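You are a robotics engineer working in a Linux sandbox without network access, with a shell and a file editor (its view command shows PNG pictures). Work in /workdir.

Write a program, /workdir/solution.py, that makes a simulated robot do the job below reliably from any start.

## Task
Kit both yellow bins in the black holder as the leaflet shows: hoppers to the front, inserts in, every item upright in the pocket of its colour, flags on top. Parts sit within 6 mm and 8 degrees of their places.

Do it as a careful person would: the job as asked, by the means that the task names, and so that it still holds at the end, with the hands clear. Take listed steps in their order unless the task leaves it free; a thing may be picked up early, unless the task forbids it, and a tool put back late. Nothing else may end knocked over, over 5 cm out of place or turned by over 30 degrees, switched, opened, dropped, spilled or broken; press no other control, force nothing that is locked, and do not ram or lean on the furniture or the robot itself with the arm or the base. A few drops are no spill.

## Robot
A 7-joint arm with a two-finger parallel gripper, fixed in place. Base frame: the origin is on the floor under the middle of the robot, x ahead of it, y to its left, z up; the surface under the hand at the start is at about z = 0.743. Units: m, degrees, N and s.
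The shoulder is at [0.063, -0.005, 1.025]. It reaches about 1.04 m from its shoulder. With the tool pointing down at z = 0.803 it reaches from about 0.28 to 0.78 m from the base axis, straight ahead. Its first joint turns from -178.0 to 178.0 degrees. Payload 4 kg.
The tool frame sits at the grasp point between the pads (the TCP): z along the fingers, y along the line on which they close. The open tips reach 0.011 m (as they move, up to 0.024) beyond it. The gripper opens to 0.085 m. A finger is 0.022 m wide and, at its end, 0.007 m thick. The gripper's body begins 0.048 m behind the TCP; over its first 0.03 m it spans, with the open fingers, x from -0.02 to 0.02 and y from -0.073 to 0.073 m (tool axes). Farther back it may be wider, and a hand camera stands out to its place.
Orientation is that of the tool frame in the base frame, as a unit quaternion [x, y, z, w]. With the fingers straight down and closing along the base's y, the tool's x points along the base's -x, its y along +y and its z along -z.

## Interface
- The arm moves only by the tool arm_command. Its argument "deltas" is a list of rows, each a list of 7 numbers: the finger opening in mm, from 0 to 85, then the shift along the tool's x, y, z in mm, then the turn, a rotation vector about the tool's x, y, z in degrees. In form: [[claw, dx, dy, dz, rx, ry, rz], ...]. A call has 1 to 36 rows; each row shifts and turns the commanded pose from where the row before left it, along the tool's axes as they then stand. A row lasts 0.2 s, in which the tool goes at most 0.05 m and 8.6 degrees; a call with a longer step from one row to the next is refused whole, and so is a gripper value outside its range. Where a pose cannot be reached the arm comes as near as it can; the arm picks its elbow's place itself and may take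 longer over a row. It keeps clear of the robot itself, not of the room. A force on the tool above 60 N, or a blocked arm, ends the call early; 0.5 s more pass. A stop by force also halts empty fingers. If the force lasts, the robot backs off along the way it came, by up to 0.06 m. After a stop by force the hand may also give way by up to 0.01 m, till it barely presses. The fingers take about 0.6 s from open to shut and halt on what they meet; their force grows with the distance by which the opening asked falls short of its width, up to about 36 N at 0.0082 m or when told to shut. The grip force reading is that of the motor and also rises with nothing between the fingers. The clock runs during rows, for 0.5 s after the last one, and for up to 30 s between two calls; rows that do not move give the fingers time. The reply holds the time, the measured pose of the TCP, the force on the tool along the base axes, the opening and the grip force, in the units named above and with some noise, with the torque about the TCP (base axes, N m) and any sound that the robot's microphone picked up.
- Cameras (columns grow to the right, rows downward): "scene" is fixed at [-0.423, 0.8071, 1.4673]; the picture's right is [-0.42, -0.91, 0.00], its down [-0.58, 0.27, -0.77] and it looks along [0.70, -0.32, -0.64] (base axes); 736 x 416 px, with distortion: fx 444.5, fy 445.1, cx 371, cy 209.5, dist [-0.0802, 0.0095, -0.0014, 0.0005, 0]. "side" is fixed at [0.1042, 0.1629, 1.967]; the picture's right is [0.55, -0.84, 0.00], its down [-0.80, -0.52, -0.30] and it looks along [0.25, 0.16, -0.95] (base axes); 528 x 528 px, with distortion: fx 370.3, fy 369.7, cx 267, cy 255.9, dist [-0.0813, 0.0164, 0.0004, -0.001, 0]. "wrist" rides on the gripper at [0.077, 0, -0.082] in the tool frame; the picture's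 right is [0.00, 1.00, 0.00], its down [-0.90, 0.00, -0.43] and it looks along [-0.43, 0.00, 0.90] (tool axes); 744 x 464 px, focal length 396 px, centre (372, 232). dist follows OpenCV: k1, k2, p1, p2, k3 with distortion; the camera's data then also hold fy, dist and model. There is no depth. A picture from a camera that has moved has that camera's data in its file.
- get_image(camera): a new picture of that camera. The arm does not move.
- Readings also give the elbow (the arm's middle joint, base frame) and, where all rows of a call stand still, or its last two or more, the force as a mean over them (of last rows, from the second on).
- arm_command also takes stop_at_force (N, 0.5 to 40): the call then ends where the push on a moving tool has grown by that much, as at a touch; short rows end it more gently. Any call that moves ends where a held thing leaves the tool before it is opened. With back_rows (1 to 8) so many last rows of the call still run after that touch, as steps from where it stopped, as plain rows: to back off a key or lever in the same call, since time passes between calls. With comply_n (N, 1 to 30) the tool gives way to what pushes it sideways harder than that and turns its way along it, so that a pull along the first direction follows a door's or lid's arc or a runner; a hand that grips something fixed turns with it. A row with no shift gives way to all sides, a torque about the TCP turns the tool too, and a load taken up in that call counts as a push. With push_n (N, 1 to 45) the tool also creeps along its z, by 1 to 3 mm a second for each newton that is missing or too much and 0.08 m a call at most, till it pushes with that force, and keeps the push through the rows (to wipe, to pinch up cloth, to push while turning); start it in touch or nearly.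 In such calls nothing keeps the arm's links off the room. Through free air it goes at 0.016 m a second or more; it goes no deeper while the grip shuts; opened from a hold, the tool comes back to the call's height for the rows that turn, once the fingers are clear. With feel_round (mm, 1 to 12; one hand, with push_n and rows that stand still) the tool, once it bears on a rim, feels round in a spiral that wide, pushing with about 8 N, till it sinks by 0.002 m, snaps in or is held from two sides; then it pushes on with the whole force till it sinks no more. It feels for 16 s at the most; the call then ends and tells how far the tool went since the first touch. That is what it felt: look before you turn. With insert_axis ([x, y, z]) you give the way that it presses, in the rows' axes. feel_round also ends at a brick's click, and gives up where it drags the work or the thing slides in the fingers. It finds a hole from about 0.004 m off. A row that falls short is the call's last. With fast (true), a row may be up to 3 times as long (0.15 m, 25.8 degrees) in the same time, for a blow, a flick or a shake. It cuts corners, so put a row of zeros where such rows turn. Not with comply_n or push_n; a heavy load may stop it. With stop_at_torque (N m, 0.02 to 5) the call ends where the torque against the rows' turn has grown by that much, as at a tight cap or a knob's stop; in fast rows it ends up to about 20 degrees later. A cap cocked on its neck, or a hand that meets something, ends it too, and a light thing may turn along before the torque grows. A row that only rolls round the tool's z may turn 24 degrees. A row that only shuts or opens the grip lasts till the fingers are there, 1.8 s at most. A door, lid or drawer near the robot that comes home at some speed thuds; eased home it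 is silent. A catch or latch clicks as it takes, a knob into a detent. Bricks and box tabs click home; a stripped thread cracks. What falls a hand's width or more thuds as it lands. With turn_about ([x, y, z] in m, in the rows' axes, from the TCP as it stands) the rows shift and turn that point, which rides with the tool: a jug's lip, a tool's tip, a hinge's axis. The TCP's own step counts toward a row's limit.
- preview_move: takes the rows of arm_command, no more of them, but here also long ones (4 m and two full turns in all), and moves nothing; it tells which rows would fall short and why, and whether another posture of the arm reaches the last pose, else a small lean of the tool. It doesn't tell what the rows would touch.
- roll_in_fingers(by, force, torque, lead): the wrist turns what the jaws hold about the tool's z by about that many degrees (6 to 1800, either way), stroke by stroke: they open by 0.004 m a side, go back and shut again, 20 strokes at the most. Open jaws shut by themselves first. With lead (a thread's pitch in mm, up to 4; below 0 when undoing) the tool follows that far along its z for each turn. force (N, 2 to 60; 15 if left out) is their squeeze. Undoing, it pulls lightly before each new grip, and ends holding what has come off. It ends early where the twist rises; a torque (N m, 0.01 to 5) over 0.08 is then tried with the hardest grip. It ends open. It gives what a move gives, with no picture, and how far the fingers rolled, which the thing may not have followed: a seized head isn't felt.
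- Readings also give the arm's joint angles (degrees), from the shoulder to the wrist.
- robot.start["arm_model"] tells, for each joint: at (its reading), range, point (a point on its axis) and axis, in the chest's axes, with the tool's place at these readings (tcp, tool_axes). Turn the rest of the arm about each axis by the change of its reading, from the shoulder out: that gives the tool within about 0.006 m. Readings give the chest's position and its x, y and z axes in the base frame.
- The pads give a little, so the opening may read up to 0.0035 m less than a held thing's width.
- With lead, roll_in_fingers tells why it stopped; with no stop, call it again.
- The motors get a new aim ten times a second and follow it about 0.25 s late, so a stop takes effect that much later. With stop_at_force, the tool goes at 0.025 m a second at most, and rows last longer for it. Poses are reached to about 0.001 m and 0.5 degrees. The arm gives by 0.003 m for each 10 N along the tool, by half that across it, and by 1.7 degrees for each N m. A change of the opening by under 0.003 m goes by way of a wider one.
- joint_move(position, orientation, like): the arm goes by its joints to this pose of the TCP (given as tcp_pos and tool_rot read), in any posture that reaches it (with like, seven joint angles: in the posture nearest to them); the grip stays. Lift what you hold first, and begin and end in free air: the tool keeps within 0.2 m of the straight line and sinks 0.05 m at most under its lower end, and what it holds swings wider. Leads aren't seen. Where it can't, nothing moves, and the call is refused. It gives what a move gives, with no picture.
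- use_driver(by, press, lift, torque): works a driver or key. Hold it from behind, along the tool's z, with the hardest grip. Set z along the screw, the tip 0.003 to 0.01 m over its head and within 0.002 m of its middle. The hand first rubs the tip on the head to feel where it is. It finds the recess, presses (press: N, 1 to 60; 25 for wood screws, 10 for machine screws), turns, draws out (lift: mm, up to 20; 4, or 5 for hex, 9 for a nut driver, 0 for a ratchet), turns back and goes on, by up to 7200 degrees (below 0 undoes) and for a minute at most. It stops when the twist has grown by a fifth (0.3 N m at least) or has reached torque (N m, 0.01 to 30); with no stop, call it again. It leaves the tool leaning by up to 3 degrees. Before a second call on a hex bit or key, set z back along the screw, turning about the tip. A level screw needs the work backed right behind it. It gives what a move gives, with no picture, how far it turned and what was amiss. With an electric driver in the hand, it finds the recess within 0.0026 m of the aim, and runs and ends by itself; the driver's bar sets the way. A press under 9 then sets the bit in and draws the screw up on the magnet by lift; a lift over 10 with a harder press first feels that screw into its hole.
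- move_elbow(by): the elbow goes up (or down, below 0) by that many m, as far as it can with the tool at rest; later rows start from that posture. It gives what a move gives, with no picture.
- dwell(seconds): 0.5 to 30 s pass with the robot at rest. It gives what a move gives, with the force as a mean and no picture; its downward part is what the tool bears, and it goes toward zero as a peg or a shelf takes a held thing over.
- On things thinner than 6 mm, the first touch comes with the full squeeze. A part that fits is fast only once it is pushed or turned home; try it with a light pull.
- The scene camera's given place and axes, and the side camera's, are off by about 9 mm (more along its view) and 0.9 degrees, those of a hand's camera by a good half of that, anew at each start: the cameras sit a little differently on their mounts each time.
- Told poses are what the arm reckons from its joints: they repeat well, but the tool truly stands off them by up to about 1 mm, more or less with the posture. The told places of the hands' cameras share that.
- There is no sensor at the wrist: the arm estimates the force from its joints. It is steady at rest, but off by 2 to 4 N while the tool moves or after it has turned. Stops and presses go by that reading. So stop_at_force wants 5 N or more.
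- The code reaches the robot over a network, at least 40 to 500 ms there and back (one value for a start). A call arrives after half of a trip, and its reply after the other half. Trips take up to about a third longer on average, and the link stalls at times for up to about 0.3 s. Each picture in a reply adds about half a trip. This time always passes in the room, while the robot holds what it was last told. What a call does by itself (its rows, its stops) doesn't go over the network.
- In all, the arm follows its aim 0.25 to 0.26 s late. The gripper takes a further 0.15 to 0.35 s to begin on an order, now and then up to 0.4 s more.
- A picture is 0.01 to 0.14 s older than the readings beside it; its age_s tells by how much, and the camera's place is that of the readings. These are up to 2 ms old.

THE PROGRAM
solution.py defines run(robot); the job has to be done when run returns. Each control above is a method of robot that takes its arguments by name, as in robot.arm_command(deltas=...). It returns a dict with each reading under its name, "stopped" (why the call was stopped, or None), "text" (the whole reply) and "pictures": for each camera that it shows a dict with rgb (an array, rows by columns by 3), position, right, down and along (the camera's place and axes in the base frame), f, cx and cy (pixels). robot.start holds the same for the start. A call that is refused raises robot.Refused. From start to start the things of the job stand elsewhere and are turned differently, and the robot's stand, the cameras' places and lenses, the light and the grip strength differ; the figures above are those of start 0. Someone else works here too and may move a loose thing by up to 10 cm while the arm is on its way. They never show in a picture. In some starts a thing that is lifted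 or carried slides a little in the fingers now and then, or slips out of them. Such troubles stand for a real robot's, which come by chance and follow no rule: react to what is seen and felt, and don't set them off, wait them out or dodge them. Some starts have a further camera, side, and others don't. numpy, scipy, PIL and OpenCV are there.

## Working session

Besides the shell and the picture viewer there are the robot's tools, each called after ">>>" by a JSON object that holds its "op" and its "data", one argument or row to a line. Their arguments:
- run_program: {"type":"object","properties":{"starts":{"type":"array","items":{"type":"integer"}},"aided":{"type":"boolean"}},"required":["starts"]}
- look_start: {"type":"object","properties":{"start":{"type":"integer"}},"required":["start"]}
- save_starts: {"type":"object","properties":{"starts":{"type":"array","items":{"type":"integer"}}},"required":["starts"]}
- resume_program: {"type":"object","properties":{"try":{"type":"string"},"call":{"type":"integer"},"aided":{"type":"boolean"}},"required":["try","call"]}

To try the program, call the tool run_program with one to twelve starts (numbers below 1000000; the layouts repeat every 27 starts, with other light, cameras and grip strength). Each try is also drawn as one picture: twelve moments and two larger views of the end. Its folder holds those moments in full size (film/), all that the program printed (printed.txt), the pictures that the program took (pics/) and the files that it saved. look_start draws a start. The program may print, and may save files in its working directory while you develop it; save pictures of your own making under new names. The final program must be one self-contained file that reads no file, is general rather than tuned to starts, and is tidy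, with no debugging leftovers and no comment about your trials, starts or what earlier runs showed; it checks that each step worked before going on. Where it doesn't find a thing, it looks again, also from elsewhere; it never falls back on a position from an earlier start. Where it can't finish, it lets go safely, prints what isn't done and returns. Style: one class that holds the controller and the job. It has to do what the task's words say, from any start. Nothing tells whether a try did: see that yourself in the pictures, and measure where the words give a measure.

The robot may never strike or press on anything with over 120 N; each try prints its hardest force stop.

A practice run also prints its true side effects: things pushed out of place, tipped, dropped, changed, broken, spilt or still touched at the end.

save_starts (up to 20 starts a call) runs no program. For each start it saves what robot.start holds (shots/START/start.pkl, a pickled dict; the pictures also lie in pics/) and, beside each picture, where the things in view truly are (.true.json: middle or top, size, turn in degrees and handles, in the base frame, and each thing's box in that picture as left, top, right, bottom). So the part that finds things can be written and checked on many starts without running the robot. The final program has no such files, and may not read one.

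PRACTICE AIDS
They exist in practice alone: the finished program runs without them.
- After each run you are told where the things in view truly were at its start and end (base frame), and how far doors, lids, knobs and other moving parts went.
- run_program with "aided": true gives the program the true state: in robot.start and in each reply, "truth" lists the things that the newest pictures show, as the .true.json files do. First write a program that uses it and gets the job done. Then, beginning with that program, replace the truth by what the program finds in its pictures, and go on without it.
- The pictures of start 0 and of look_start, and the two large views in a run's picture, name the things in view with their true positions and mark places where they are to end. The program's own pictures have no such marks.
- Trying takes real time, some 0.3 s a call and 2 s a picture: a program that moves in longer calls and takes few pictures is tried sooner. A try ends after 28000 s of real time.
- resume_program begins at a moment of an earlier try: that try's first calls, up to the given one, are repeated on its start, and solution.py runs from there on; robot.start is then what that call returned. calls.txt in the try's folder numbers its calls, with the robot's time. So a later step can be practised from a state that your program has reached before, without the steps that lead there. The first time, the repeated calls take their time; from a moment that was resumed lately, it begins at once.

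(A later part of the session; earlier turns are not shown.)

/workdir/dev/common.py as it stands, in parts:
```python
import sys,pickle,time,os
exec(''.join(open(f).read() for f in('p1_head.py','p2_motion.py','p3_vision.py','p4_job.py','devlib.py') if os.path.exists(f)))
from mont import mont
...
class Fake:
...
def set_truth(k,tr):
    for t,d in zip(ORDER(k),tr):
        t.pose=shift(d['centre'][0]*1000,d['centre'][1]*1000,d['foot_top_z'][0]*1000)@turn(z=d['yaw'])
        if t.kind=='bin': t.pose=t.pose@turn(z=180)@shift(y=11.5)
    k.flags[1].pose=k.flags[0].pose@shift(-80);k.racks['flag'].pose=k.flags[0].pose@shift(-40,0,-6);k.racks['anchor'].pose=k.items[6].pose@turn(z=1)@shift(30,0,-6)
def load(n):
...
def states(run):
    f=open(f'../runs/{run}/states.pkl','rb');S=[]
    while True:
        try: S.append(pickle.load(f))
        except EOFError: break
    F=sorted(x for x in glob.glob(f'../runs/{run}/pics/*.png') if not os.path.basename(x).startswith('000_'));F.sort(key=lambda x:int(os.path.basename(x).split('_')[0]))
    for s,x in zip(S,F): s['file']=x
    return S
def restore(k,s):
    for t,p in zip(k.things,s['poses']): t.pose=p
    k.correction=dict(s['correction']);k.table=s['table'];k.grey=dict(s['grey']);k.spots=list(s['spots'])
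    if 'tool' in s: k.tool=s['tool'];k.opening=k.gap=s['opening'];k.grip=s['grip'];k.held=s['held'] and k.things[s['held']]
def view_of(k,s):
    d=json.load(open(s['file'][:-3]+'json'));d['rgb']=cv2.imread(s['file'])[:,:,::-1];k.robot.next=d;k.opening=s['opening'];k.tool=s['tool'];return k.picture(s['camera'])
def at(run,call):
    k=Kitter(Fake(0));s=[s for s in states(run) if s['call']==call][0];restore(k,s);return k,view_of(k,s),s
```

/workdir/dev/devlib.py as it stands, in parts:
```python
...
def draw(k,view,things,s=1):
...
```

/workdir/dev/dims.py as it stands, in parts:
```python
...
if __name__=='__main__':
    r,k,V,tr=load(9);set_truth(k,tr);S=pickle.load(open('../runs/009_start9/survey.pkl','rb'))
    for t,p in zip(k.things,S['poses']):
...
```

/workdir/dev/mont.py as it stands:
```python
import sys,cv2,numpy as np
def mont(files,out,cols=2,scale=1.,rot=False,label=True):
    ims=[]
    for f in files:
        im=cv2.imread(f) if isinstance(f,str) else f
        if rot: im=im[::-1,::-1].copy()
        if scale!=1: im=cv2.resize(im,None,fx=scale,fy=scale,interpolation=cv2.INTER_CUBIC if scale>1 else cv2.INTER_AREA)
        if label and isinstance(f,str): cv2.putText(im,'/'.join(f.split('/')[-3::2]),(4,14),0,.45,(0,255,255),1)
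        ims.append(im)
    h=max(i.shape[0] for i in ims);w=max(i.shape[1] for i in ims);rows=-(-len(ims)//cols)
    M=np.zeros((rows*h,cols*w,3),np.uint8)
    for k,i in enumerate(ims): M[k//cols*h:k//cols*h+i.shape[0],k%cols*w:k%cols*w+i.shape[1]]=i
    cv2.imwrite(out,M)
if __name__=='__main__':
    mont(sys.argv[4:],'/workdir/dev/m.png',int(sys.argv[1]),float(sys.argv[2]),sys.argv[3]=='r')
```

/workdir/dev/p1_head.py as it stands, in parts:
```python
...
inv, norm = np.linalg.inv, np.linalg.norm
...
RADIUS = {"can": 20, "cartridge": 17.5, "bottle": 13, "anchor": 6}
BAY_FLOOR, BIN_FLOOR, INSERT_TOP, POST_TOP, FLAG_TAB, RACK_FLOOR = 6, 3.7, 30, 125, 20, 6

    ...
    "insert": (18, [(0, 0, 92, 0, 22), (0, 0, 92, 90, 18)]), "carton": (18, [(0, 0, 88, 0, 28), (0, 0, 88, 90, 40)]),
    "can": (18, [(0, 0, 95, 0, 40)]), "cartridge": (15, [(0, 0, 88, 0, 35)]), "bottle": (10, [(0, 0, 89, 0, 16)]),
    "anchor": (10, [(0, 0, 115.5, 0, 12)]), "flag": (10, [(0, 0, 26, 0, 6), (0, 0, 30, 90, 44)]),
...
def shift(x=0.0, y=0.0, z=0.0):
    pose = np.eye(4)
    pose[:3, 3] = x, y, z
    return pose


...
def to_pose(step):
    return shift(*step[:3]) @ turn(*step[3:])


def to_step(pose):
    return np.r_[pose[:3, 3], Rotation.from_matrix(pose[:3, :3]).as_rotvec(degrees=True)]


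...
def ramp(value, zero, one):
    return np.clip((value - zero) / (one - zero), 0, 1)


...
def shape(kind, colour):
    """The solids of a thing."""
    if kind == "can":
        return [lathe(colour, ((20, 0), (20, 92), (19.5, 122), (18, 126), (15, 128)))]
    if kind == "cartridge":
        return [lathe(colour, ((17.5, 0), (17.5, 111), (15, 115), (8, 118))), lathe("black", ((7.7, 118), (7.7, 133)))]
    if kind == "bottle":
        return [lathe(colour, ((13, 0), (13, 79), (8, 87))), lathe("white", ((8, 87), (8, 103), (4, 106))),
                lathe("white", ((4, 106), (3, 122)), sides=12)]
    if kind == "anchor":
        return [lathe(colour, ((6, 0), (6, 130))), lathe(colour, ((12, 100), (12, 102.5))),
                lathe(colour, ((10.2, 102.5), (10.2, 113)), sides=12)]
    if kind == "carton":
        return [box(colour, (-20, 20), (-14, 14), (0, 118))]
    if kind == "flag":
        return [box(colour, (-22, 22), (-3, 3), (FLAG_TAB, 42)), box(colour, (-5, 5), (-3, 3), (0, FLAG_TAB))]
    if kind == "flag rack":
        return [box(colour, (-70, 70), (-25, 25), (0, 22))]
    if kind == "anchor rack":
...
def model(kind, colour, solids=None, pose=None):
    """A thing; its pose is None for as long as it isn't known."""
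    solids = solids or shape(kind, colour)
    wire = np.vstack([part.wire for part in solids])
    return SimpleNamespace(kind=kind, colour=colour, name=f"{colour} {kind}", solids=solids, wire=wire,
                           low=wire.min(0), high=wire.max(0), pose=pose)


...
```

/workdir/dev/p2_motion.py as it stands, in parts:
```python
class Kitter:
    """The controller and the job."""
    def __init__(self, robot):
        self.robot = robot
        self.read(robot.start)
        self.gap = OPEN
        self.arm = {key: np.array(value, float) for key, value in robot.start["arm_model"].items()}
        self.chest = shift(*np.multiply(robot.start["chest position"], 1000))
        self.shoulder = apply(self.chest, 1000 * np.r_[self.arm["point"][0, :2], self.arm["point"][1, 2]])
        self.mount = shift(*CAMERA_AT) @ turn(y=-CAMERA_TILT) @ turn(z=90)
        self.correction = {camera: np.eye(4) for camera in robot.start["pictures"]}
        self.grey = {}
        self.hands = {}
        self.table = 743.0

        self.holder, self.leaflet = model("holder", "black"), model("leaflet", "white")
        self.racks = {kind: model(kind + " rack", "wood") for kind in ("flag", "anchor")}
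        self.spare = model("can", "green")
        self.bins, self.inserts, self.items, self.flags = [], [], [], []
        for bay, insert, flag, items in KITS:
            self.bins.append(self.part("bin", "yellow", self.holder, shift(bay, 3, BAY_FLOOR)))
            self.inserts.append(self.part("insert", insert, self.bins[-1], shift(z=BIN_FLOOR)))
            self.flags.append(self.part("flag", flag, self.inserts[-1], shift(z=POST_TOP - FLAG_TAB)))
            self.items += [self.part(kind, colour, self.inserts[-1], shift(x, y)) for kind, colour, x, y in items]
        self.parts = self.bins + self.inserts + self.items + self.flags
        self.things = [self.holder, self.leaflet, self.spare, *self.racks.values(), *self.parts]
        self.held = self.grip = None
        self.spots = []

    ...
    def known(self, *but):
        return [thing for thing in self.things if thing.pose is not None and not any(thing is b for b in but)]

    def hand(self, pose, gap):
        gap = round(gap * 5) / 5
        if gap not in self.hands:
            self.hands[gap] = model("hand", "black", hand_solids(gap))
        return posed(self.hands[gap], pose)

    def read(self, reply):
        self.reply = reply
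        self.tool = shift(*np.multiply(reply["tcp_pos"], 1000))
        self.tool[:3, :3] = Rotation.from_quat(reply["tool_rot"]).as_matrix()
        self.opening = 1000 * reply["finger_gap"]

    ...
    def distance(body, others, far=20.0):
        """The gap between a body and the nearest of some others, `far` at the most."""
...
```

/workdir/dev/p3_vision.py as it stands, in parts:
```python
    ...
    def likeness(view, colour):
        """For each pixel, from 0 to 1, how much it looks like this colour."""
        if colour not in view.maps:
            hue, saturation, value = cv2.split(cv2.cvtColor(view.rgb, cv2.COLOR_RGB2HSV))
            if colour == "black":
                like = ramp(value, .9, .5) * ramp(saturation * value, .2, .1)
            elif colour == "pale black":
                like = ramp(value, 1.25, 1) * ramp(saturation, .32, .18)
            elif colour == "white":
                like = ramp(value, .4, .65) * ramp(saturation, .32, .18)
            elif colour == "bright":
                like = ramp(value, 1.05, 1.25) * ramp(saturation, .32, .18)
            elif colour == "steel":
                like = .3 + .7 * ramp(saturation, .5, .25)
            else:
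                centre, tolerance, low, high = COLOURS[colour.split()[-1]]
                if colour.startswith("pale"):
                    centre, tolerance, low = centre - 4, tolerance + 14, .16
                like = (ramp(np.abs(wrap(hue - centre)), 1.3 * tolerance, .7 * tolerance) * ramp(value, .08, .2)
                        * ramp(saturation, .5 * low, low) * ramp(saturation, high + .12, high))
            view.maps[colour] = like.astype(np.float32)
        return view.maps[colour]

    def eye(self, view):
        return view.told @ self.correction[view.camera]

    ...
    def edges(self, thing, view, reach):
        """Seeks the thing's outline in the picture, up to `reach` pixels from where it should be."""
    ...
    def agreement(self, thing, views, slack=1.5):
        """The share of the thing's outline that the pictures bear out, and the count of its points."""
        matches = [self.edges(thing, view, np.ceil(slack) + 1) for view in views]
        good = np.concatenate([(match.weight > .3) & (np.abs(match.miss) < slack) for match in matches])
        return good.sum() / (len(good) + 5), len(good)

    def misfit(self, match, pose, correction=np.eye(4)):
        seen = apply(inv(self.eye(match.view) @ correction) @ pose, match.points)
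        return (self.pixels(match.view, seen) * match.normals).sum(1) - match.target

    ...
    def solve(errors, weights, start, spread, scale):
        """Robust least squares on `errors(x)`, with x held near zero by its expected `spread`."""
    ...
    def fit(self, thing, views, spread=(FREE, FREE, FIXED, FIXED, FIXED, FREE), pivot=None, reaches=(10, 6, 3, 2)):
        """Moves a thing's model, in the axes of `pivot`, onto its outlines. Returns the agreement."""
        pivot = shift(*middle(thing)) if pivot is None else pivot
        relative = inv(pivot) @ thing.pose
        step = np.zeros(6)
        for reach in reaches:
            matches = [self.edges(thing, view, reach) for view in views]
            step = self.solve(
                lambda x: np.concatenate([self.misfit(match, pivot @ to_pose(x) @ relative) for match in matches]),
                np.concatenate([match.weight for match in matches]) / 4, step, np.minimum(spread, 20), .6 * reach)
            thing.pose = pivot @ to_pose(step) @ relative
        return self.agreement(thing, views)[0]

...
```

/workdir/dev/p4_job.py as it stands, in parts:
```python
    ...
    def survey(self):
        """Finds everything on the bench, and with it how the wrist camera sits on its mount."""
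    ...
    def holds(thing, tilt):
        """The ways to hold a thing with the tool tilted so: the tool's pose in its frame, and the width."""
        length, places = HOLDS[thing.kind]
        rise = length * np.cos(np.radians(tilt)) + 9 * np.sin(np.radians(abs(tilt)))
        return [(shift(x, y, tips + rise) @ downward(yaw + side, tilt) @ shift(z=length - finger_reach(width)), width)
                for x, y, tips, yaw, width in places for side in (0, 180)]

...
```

```bash
cd /workdir/runs/011_start9; grep -E "PICK|fit (aim|put)|False|fingers 0|SOUND" log.txt | sed -E 's/ t[0-9.]+//; s/-0\.0/0/g; s/([ [])0\.0/\10/g; s/stopped in row//' | awk '/PICK/{n++} n>1' | grep -v -E "aim (black holder)" | cut -c1-130
```

```text
#59 PICK yellow bin tilt 0 at [66. 22.] w 11 final True merit 0 3 real 104
#66 fingers 0 11.2 30.3 
#70 fit aim yellow bin 0.51 moved [0.5 -0.4 -1.4 0 -0.2 -0.1] err [0.4 1.5 0.3 -0.2 0.6 2.0]
#72 fit aim yellow bin 0.44 moved [0.9 -0.3 -1.0 -0.4 -0.4 -0.1] err [-0.3 0.9 -0.5 0.2 0.7 1.0]
#78 fit put yellow bin 0.67 moved [1.0 -1.7 0 0 0 0] err [-1.1 0.6 0.8 0 0 0]
#78 PICK white insert tilt 0 at [-0.  0.] w 18 final True merit 9 10 real 132
#85 fingers 0 18.0 30.7 
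#89 fit aim white insert 0.98 moved [-0.2 0.1 -0.6 0 0.1 0.1] err [-1.1 0.7 0 0.4 0.1 0]
#89 fit aim yellow bin 0 moved [0 0 0 0 0 0] err [-1.6 0.9 0.8 0.4 0 0]
#91 fit aim white insert 0.98 moved [0 0 0 0.1 0 0] err [-0.5 1.1 0.2 0.5 0 0]
#91 fit aim yellow bin 0.88 moved [0.3 0 0 0 0 -0.1] err [-1.6 0.7 0.8 0.3 0 0]
#97 fit put white insert 0.98 moved [0 0.3 0 0 0 0.2] err [-0.8 0.7 0.8 0.5 0 0]
#97 PICK blue insert tilt 0 at [0. 0.] w 22 final True merit 9 9 real 160
#104 fingers 0 22.0 30.4 
#108 fit aim blue insert 0.91 moved [0 0.2 -0.5 0.1 0 0.1] err [-0.4 0.4 0 0 0.6 0]
#108 fit aim yellow bin 0.68 moved [0.1 0.2 0 0 0 0.1] err [-0.9 0.6 0.8 0.1 0 0]
#110 fit aim blue insert 0.97 moved [0 0 0.1 0 0 0] err [-0.1 0.8 0.5 0.1 0.1 0]
#110 fit aim yellow bin 0.69 moved [-0.5 0.2 0 0 0 -0.1] err [-0.7 1.1 0.8 0.1 0 0]
#116 fit put blue insert 0.94 moved [-0.1 -0.2 0 0 0 -0.5] err [-0.4 1.3 0.8 0.5 0 0]
#116 PICK purple bottle tilt 0 at [-0. -0.] w 16 final True merit 10 6 real 190
#123 fingers 0 16.0 30.5 
#127 fit aim purple bottle 0.58 moved [0.8 0.3 -0.1 0.1 -0.6 0] err [-0.6 -0.3 0.2 0 0.2 1.0]
#127 fit aim white insert 0.95 moved [-0.1 0.1 0 0 0 0.1] err [-0.7 0.7 0.8 0.6 0 0]
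#129 fit aim purple bottle 0.49 moved [-0.3 0.1 0 0.1 0.1 0] err [-0.9 0.1 0.3 0 0.3 0]
#129 fit aim white insert 0.94 moved [0.5 0.3 0 0 0 0.1] err [-0.5 0.3 0.8 0.7 0 0]
#131 move put False  [1.4 0.7 5.5 0 0.2 0] F [-1.9, 1.4, 11.9] 16.0
#133 move put False  [-1.3 -1.1 -5.7 0 0 0] F [0.3, 0.2, 0.3] 25.6
#135 fit put purple bottle 0.49 moved [-0.4 0.5 0 0 0 -0.4] err [-0.4 -0.4 -3.7 0 0 0]
#135 PICK teal bottle tilt 0 at [0. 0.] w 16 final True merit 9 6 real 213
#142 fingers 0 15.6 30.7 
#146 fit aim teal bottle 0.32 moved [0.8 0 -0.5 0 -0.3 0] err [-0.3 0.6 0.7 0 0.4 0]
#146 fit aim white insert 0.96 moved [-0.5 0.1 0 0 0 -0.3] err [-1.4 0.8 0.8 0.4 0 0]
#148 fit aim teal bottle 0.2 moved [0.3 0.1 0.1 0 -0.1 0] err [0 0.1 0.5 0 0.2 1.0]
#148 fit aim white insert 0.97 moved [0.2 0.3 0 0 0 -0.1] err [-1.1 0.6 0.8 0.3 0 0]
#150 move put False  [0.3 0 5.2 0.1 -0.1 -0.3] F [-2.5, 0.7, 9.9] 15.6
#152 move put False  [-0.1 0 -5.4 0 0 0] F [-2.0, 1.6, -1.3] 25.6
#154 fit put teal bottle 0.5 moved [-1.1 -0.3 0 0 0 -0.7] err [-1.2 1.7 -3.7 0 0 0]
#154 PICK red cartridge tilt 0 at [-0. -0.] w 35 final True merit 10 1 real 238
#161 fingers 0 34.8 31.5 
#165 fit aim red cartridge 0.56 moved [0.9 -0.3 -0.1 -0.2 -0.7 0] err [-0.3 0.3 0.9 0 0.8 0]
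#165 fit aim white insert 0.96 moved [-0.2 -0.7 0 0 0 0.1] err [-1.7 0.8 0.8 0.5 0 0]
#167 fit aim red cartridge 0.59 moved [-0.3 0.2 0.2 0.1 0 0] err [-0.6 -0.1 0.8 0 0.3 1.0]
#167 fit aim white insert 0.88 moved [0.7 0.3 0 0 0 0] err [-1.4 0.1 0.8 0.5 0 0]
#169 move put False  [1.1 -0.2 5.7 -0.2 -0.2 0.3] F [-0.5, -0.8, 10.8] 34.8
#171 move put False  [-0.7 0.3 -5.7 0 0 0] F [0.6, -0.7, 0.2] 44.8
#173 fit put red cartridge 0.62 moved [2.1 0.6 0 0 0 -0.3] err [-0.6 -1.5 -3.2 0 0 0]
#173 PICK blue can tilt 15 at [-1.  0.] w 40 final False merit 8 10 real 262
#180 fingers 0 38.4 31.1 
#184 fit aim blue can 0.65 moved [-0.6 0.5 -0.1 0.2 0.7 0] err [-1.6 0 0.7 0 1.0 0]
#186 fit aim blue can 0.63 moved [0.1 0.3 0 0.1 0 0] err [-1.2 0.5 0.6 0 0.2 0]
#192 fit put blue can 0.68 moved [1.2 0 0 0 0 0.5] err [-1.6 0.4 0.6 0 0 0]
#192 PICK blue can tilt 0 at [0. 0.] w 40 final False merit 10 10 real 284
#199 fingers 0 38.8 30.8 
#203 fit aim blue can 0.71 moved [-1.4 0.4 -0.2 0.2 0.5 0] err [-1.0 0 0.4 0 0.8 0]
#205 fit aim blue can 0.72 moved [0.1 0.1 0.1 0.1 -0.2 0] err [-1.5 0.1 0 0 0.5 1.0]
#211 fit put blue can 0.73 moved [0.8 0.4 0 0 0 0.7] err [-2.1 0.5 0.6 0 0 0]
#211 PICK blue can tilt 0 at [0. 0.] w 40 final False merit 10 10 real 303
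#218 fingers 0 38.4 30.6 
#222 fit aim blue can 0.7 moved [-0.1 0.3 -0.2 0.1 0.4 0] err [-1.9 0.1 0.7 0 0.4 0]
#224 fit aim blue can 0.72 moved [0.1 0 0.2 0 0 0] err [-1.7 0 0.7 0 0.4 0]
#230 fit put blue can 0.81 moved [-0.1 -0.2 0 0 0 0.6] err [-2.6 0.6 0.6 0 0 0]
#230 PICK blue can tilt 0 at [0. 0.] w 40 final False merit 10 10 real 322
#237 fingers 0 38.8 30.8 
#241 fit aim blue can 0.71 moved [-0.6 0.1 -0.3 0 0.5 0] err [-1.8 -0.2 0.8 0 0.8 0]
#243 fit aim blue can 0.72 moved [0.1 -0.1 0.2 0 -0.1 0] err [-1.3 -0.6 0.4 0 0.2 1.0]
#249 fit put blue can 0.78 moved [0.4 -0.6 0 0 0 2.2] err [-2.0 0.5 0.6 0 0 0]
#249 PICK green carton tilt 0 at [-0. -0.] w 28 final True merit 9 8 real 340
#256 fingers 0 28.0 30.8 
#260 fit aim green carton 0.9 moved [1.4 -0.3 -0.5 -0.2 -0.4 0] err [-0.5 -0.5 -0.5 0.2 0.5 0]
#260 fit aim white insert 0.94 moved [0 0.1 0 0 0 0] err [-1.3 0.1 0.8 0.5 0 0]
#262 fit aim green carton 0.73 moved [-0.5 0 -0.1 0 0.4 0] err [-0.2 -0.9 0 -0.4 0.6 0]
#262 fit aim white insert 0.91 moved [0.1 0.1 0 0 0 0.2] err [-1.2 0 0.8 0.6 0 0]
#268 fit put green carton 0.82 moved [2.2 -0.4 0 0 0 0.3] err [-0.9 -0.9 -3.7 -0.1 0 0]
#268 PICK black carton tilt 0 at [-0. -0.] w 28 final True merit 9 8 real 364
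#275 fingers 0 28.0 30.6 
#279 fit aim black carton 0.91 moved [-0.2 -0.1 -0.5 -0.1 0 0] err [-0.6 -1.0 0.3 0.2 0.3 0]
#279 fit aim white insert 0.94 moved [-0.2 -0.3 0 0 0 -0.1] err [-1.6 0.2 0.8 0.5 0 0]
#281 fit aim black carton 0.7 moved [-0.3 0.2 0 0.1 0 0] err [-0.5 -0.1 0.4 0.3 0.3 0]
#281 fit aim white insert 0.91 moved [0.3 0.3 0 0 0 -0.1] err [-1.2 -0.1 0.8 0.4 0 0]
#283 move put False  9: force [0.8 0 5.5 0.2 0.1 0.1] F [0.2, 0.7, 2.5] 28.0
#287 fit put black carton 0.5 moved [0.8 -0.2 0 0 0 -0.5] err [-1.3 -0.4 -3.7 -0.1 0 0]
#287 PICK steel anchor tilt 0 at [0. 0.] w 12 final True merit 10 8 real 384
#294 fingers 0 11.2 31.2 
#298 fit aim steel anchor 0.77 moved [-1.9 0.1 -1.1 0 0.6 0] err [-0.3 1.6 -0.4 0 1.0 0]
#298 fit aim blue insert 0.95 moved [0.2 0.1 0 0 0 0] err [-0.3 1.0 0.8 0.5 0 0]
#300 fit aim steel anchor 0.74 moved [-1.7 0.1 -0.3 0 0.7 0] err [-0.2 2.1 -0.7 0 0.8 1.0]
#300 fit aim blue insert 0.95 moved [0.3 0.2 0 0 0 0] err [-0.1 0.8 0.8 0.5 0 0]
#302 move put False  5: force [0.9 0.2 29.1 0.1 -0.2 -0.1] F [-2.1, -0.9, -0.6] 11.2
#304 fit aim steel anchor 0.7 moved [-1.2 -0.7 -0.1 -0.3 0.5 0] err [0.3 2.6 -0.4 0 0.5 2.0]
#304 fit aim blue insert 0.95 moved [-0.3 -0.1 0 0 0 0] err [-0.2 1.0 0.8 0.6 0 0]
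#306 move put False  5: force [0.1 0 29.5 -0.1 -0.1 0.1] F [-1.3, 0.4, 0.4] 11.2
#308 fit aim steel anchor 0.68 moved [-0.2 -0.3 0.4 -0.1 0.1 0] err [0.4 3.0 -1.2 0 0.3 2.0]
#308 fit aim blue insert 0.96 moved [0.3 0 0 0 0 0] err [-0.2 0.7 0.8 0.5 0 0]
#310 move put False  5: force [0.6 0.5 29.8 -0.2 -0.2 -0.1] F [-1.1, 1.2, 0.3] 11.2
```

```bash
cd /workdir/dev; cat > inh.py <<'E'
exec(open('common.py').read())
ims=[];run=sys.argv[1]
for c in map(int,sys.argv[2:]):
    k,v,s=at(run,c);t=k.held;t.pose=v.hand.pose@inv(k.grip)
    ims.append(draw(k,v,[t,t.parent],2)[200:900,744-190:744+190])
mont(ims,'m.png',4)
E
python3 inh.py 011_start9 129 148 167 203 262 281 298 300
```

```text
(no output)
```

View /workdir/dev/m.png

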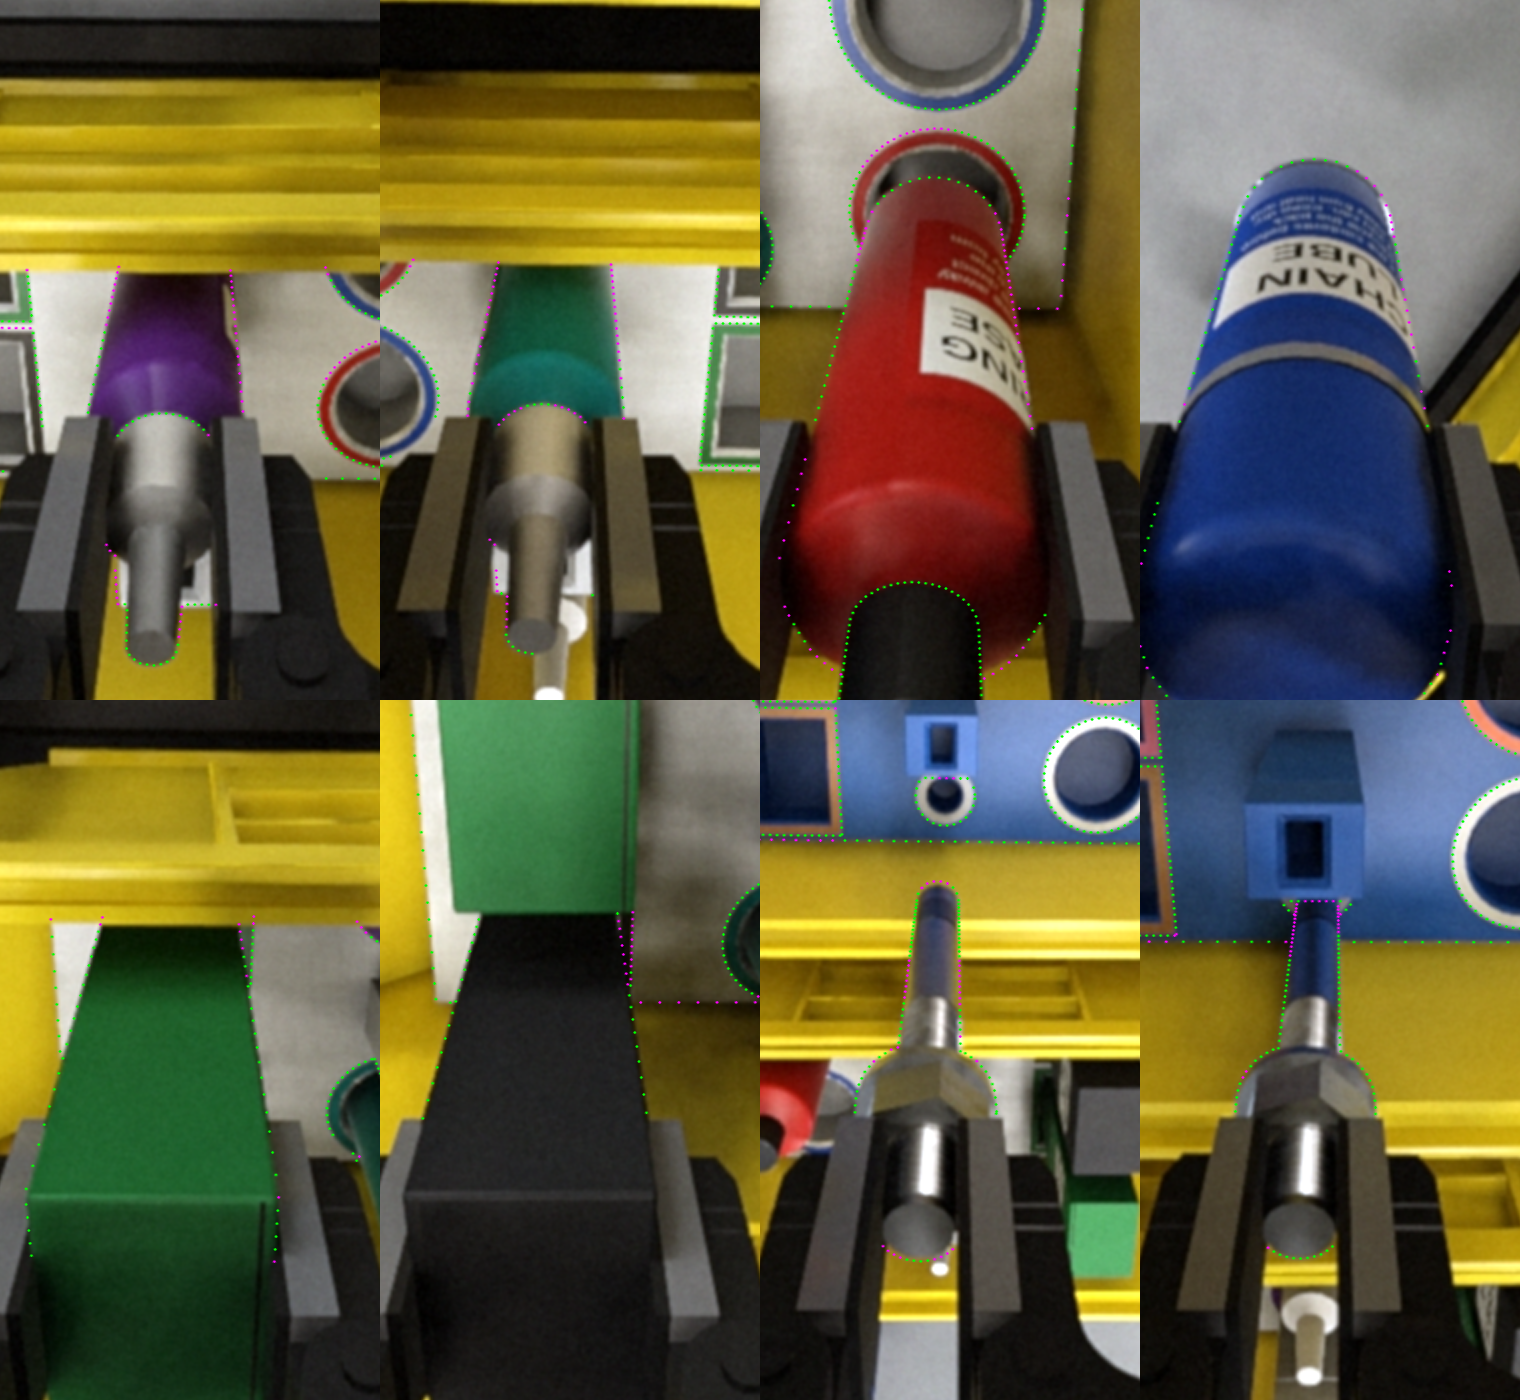

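```bash
cd /workdir/dev; cat > prof.py <<'E'
exec(open('common.py').read())
r,k,V,tr=load(9);set_truth(k,tr);S=pickle.load(open('../runs/009_start9/survey.pkl','rb'))
for t,p in zip(k.things,S['poses']):
    if t.pose is None and p is not None: t.pose=shift(z=740-S['table'])@p
for kind in RADIUS:
    G={}
    for t in k.things:
        if t.kind!=kind: continue
        k.fit(t,V,reaches=(4,3,2))
        for v in V:
            m=k.edges(t,v,3)
            if not len(m.points): continue
            b=k.misfit(m,t.pose);J=np.transpose([(k.misfit(m,t.pose@shift(*e*.1))-b)/.1 for e in np.eye(3)])
            for p,w,j,e in zip(m.points,m.weight,J,b):
                rr=norm(p[:2]);zs=np.unique(np.vstack([s.points for s in t.solids])[:,2].round(1));on=np.abs(zs-p[2]).min()<.02
                if w>.3: G.setdefault((round(p[2],1) if on else 15*(p[2]//15)+7.51,round(rr)),[]).append((j[:2]@p[:2]/rr,j[2],-e,w))
    print(kind)
    for key,a in sorted(G.items()):
        a=np.array(a)
        if len(a)<40: continue
        x=np.zeros(2)
        for i in range(8):
            w=1/(1+((a[:,:2]@x-a[:,2])/.8)**2);H=(a[:,:2].T*w)@a[:,:2]+np.eye(2)*3;x=np.linalg.solve(H,(a[:,:2].T*w)@a[:,2])
        print(' z%.4g r%d:%s'%(*key,x.round(1)),end=';')
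    print()
ims=[]
for c in (298,127,165,184):
    k,v,s=at('011_start9',c);ims.append(draw(k,v,[],5)[150*5:310*5,(360-37)*5:(360+37)*5])
mont(ims,'m.png',4)
E
python3 prof.py; python3 dims.py carton flag | cut -c1-80
```

```text
can
 z0 r20:[-0.7  1.3]; z7.51 r20:[-0.9 -0. ]; z22.51 r20:[-0.3  0. ]; z37.51 r20:[-0.2  0. ]; z52.51 r20:[-0.2  0. ]; z67.51 r20:[-0.2 -0. ]; z82.51 r20:[-0.2  0. ]; z97.51 r20:[-0.4 -0. ]; z112.5 r20:[-0.4 -0. ]; z122 r19:[0.1 0.7]; z126 r18:[0.4 0. ];
cartridge
 z0 r17:[-0.4  0. ]; z7.51 r18:[-0.5 -0. ]; z22.51 r18:[-0.3 -0. ]; z37.51 r18:[-0.1 -0. ]; z52.51 r18:[-0. -0.]; z67.51 r18:[ 0.1 -0. ]; z82.51 r18:[-0. -0.]; z97.51 r18:[0. 0.]; z111 r17:[-0.3  0.8]; z118 r8:[ 0.  -0.1]; z127.5 r8:[ 0. -0.]; z133 r8:[-0.1 -0. ];
bottle
 z0 r13:[-0.7  1.2]; z7.51 r13:[-0.8 -0. ]; z22.51 r13:[-0.3 -0. ]; z37.51 r13:[-0.3  0. ]; z52.51 r13:[-0.3  0. ]; z67.51 r13:[-0.2 -0. ]; z79 r13:[-0.2  1. ]; z82.51 r13:[-0.1  0.4]; z87 r8:[0.2 0.5]; z97.51 r8:[0.1 0. ]; z103 r8:[0.1 0.8]; z112.5 r3:[0.2 0. ]; z112.5 r4:[0.3 0. ]; z122 r3:[0.2 0.7];
anchor
 z52.51 r6:[-0.2 -0. ]; z67.51 r6:[-0.1 -0. ]; z82.51 r6:[-0.1  0. ]; z100 r12:[-0.1  0.4]; z102.5 r12:[0.3 0.1]; z112.5 r10:[0.4 0. ]; z113 r10:[0.3 0.1]; z127.5 r6:[-0.1 -0. ]; z130 r6:[-0.6  0.3];
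green carton [-0.2, 0.6, 0.0, 0.4, 0.0, 0.0]
black carton [-1.0, -0.5, -0.0, 0.0, 0.0, 0.0]
brown carton [-0.2, 0.7, 0.0, 0.0, 0.0, 0.0]
pink carton [-1.1, -0.4, 0.0, -0.1, 0.0, 0.0]
   [*, -14.0, 0.0] 296 / 310 off [0.3 0.9] sd [0.3 0.7]
   [*, -14.0, 118.0] 353 / 353 off [0.1 0.1] sd [0.1 0.3]
   [*, 14.0, 0.0] 249 / 390 off [-0.1  0.9] sd [0.3 0.6]
   [*, 14.0, 118.0] 430 / 431 off [-0.3  0.5] sd [0.1 0.2]
   [-20.0, *, 0.0] 155 / 233 off [0.  0.5] sd [0.3 0.8]
   [-20.0, *, 118.0] 252 / 254 off [ 0.1 -0.1] sd [0.2 0.3]
   [-20.0, -14.0, *] 592 / 684 off [0.4 0.2] sd [0.2 0.2]
   [-20.0, 14.0, *] 610 / 721 off [ 0.2 -0.1] sd [0.1 0.2]
   [20.0, *, 0.0] 187 / 223 off [-0.3  1.2] sd [0.3 0.9]
   [20.0, *, 118.0] 193 / 199 off [-0.2  0. ] sd [0.3 0.5]
   [20.0, -14.0, *] 580 / 603 off [-0.5  0.3] sd [0.2 0.2]
   [20.0, 14.0, *] 766 / 809 off [-0.2 -0.3] sd [0.1 0.2]
red flag [-1.7, 0.4, -0.0, 1.1, 0.0, 0.0]
green flag None
   [*, -3.0, 20.0] 217 / 269 off [ 1.3 -4.8] sd [0.3 0.6]
   [*, -3.0, 42.0] 137 / 141 off [ 0.4 -0.5] sd [0.3 1.2]
   [*, 3.0, 20.0] 90 / 110 off [-0.9  0.1] sd [0.5 2.6]
   [*, 3.0, 42.0] 352 / 357 off [ 0.4 -1.9] sd [0.3 0.5]
   [-22.0, 3.0, *] 94 / 98 off [ 0.8 -0.1] sd [0.5 0.5]
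   [22.0, -3.0, *] 80 / 95 off [-0.4  0.5] sd [0.6 0.6]
```

View /workdir/dev/m.png

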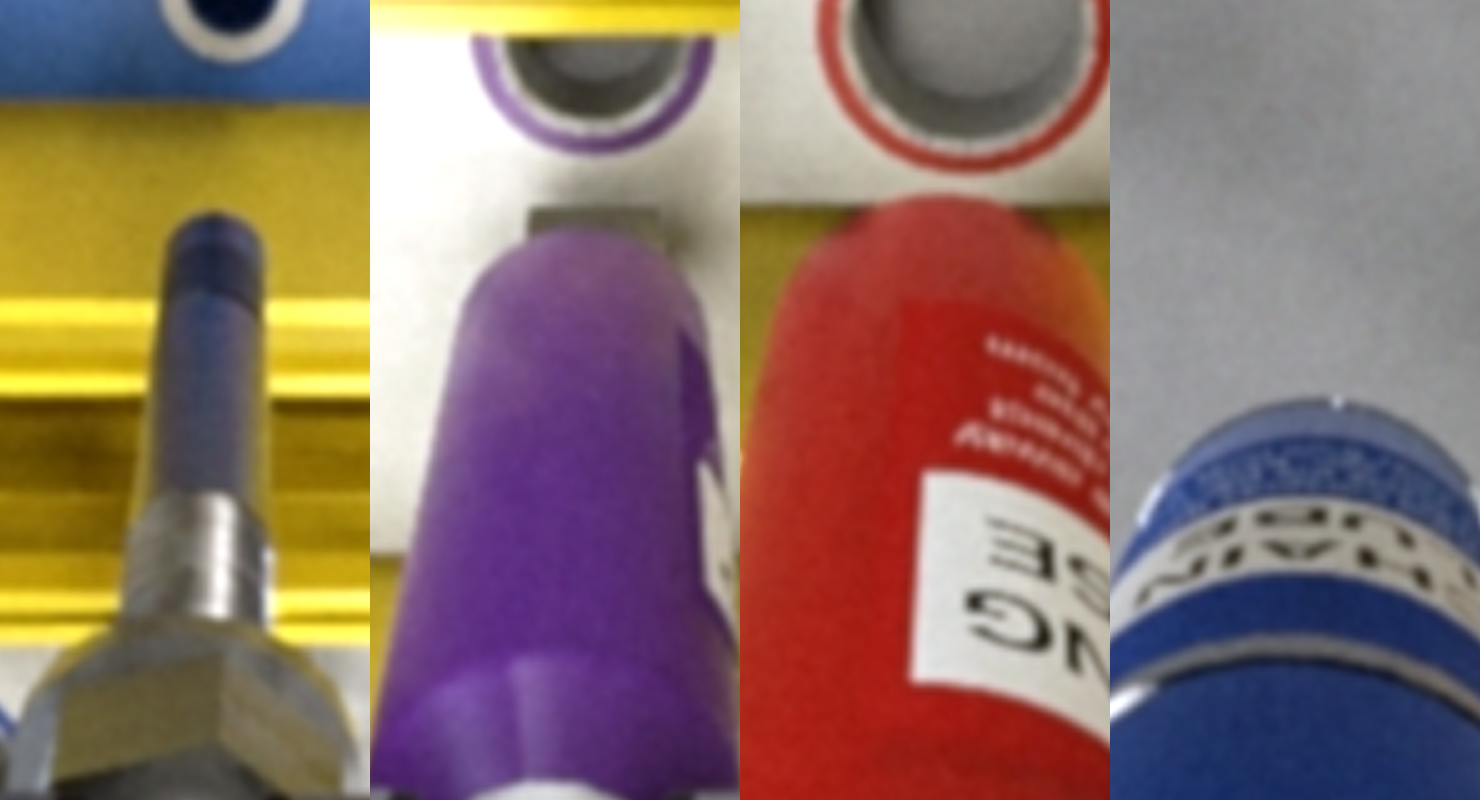

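```bash
cd /workdir/dev; python3 - <<'E'
p=open('p1_head.py').read()
p=p.replace("((20, 0), (20, 92), (19.5, 122), (18, 126), (15, 128))","((18.5, 0), (19.8, 1), (19.8, 92), (19.4, 122.5), (18.2, 126), (15, 128))")
p=p.replace("((17.5, 0), (17.5, 111), (15, 115), (8, 118))","((16.5, 0), (17.4, 1), (17.4, 111), (15, 115), (8, 118))")
p=p.replace("((13, 0), (13, 79), (8, 87))","((11.5, 0), (12.7, 1.5), (12.7, 80), (8, 87.5))").replace("((8, 87), (8, 103), (4, 106))","((8, 87.5), (8, 103.7), (4, 106.5))").replace("((4, 106), (3, 122))","((4.2, 106.5), (3.1, 122))")
p=p.replace("((6, 0), (6, 130))","((5, 0), (5.9, 1.5), (5.9, 129), (5.2, 130))").replace('(0, 0, 95, 0, 40)]), "cartridge"','(0, 0, 95, 0, 39)]), "cartridge"')
p=p.replace("BAY_FLOOR, BIN_FLOOR, INSERT_TOP, POST_TOP, FLAG_TAB, RACK_FLOOR = 6, 3.7, 30, 125, 20, 6","BAY_FLOOR, BIN_FLOOR, POCKET_FLOOR, RACK_FLOOR = 6, 3.6, 4.5, 6\nINSERT_TOP, POST_TOP, FLAG_TAB = 30, 125, 20")
open('p1_head.py','w').write(p)
p=open('p2_motion.py').read()
p=p.replace("self.inserts[-1], shift(x, y)) for","self.inserts[-1], shift(x, y, POCKET_FLOOR))\n                           for")
open('p2_motion.py','w').write(p)
p=open('p3_vision.py').read()
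p=p.replace("like = .3 + .7 * ramp(saturation, .5, .25)","like = .7 + .3 * ramp(saturation, .5, .25)")
a=p.index('        step = np.zeros(6)\n        for reach in reaches:\n            matches = [self.edges(thing');b=p.index('        return self.agreement(thing, views)[0]')
p=p[:a]+'''        step, spread = np.zeros(7), np.r_[np.minimum(spread, 20), .7]
        for reach in reaches:
            matches = [self.edges(thing, view, reach) for view in views]

            def errors(x):
                pose, halo = pivot @ to_pose(x[:6]) @ relative, x[6]
                return np.concatenate([self.misfit(match, pose) for match in matches]) + halo

            step = self.solve(errors, np.concatenate([match.weight for match in matches]) / 4, step, spread, .6 * reach)
            thing.pose = pivot @ to_pose(step[:6]) @ relative
'''+p[b:]
open('p3_vision.py','w').write(p)
E
cat > t6.py <<'E'
exec(open('common.py').read())
k=Kitter(Fake(0));last=None
for s in states(sys.argv[1]):
    if s['held'] and not last:
        restore(k,s);v=view_of(k,s);t=k.held;p=t.pose=v.hand.pose@inv(k.grip)
        a=k.fit(t,[v],(2,.3,3,2 if t.kind=='bin' else .5,3,.5),v.hand.pose@shift(z=8),(12,8,5,3,2))
        print(s['call'],t.name,round(a,2),'foot',((t.pose-p)[:3,3]@v.hand.pose[:3,:3]).round(1),to_step(inv(v.hand.pose)@t.pose@inv(p)@v.hand.pose).round(1))
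    last=s['held']
k,v,s=at('011_start9',192);t=k.items[3];g=t.parent.pose@t.seat
for grip,w in k.holds(t,0):
    h=k.hand(g@grip,w+10)
    for o in k.known(t):
        if k.distance(h,[o])<5: print(o.name,[round(float(k.distance(model('h','b',[p],h.pose),[o])),1) for p in h.solids])
E
python3 t6.py 011_start9; ls ../runs/011_start9/film
```

```text
51 yellow bin 0.75 foot [0.5 2.7 0.1] [-0.2 -0.1 -1.3 -1.3  0.3  0.1]
70 yellow bin 0.51 foot [-0.4  0.4  1.6] [-0.5  0.1  1.4 -0.2  0.   0.1]
89 white insert 0.99 foot [ 0.2 -0.2  0.3] [ 0.2 -0.1  0.3  0.1 -0.  -0.1]
108 blue insert 0.91 foot [-0.  -0.2  0.5] [-0.  -0.   0.5  0.1  0.  -0.1]
127 purple bottle 0.6 foot [ 0.2  0.3 -0.1] [ 0.7  0.  -0.1 -0.2 -0.3 -0. ]
146 teal bottle 0.3 foot [1.9 0.1 0.3] [ 0.5 -0.1  0.4 -0.1  0.7 -0. ]
165 red cartridge 0.56 foot [-0.5 -0.1  0. ] [ 0.5  0.1  0.   0.1 -0.5 -0. ]
184 blue can 0.61 foot [-0.4 -0.5  0. ] [ 1.   0.1  0.4  0.3 -0.7  0.1]
203 blue can 0.68 foot [-0.9 -0.5  0.4] [-0.2  0.   0.4  0.2 -0.3  0. ]
222 blue can 0.66 foot [ 0.2 -0.4  0.3] [ 0.9 -0.1  0.3  0.2 -0.3  0. ]
241 blue can 0.63 foot [-0.3 -0.1  0.4] [ 0.7 -0.1  0.4  0.  -0.5  0. ]
260 green carton 0.88 foot [-1.3 -0.4  0.4] [-0.3  0.1  0.4  0.2 -0.5 -0. ]
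279 black carton 0.93 foot [ 0.  -0.2  1.1] [ 0.5  0.   1.1  0.1 -0.3 -0. ]
298 steel anchor 0.91 foot [-0.5 -0.  -0.2] [-0.2 -0.1 -0.2 -0.  -0.1 -0. ]
yellow bin [7.3, 20.0, 2.3, 13.6, 19.2, 20.0, 20.0, 19.2, 20.0, 20.0, 20.0, 20.0]
yellow bin [20.0, 7.3, 20.0, 20.0, 19.2, 2.3, 13.6, 19.2, 20.0, 20.0, 20.0, 20.0]
00_0s.png
01_36s.png
02_76s.png
03_101s.png
04_144s.png
05_183s.png
06_218s.png
07_279s.png
08_350s.png
09_440s.png
10_516s.png
11_628s.png
```

```bash
cd /workdir/dev; cat > t5.py <<'E'
exec(open('common.py').read())
ims=[]
for c in (70,146):
    k,v,s=at('011_start9',c);t=k.held;t.pose=v.hand.pose@inv(k.grip)
    k.fit(t,[v],(2,.3,3,2 if t.kind=='bin' else .5,3,.5),v.hand.pose@shift(z=8),(12,8,5,3,2))
    ims.append(draw(k,v,[t],1.5) if c==70 else draw(k,v,[t],2.5)[440:1136,700:1100])
cv2.imwrite('m.png',np.hstack(ims))
E
python3 t5.py
```

```text
(no output)
```

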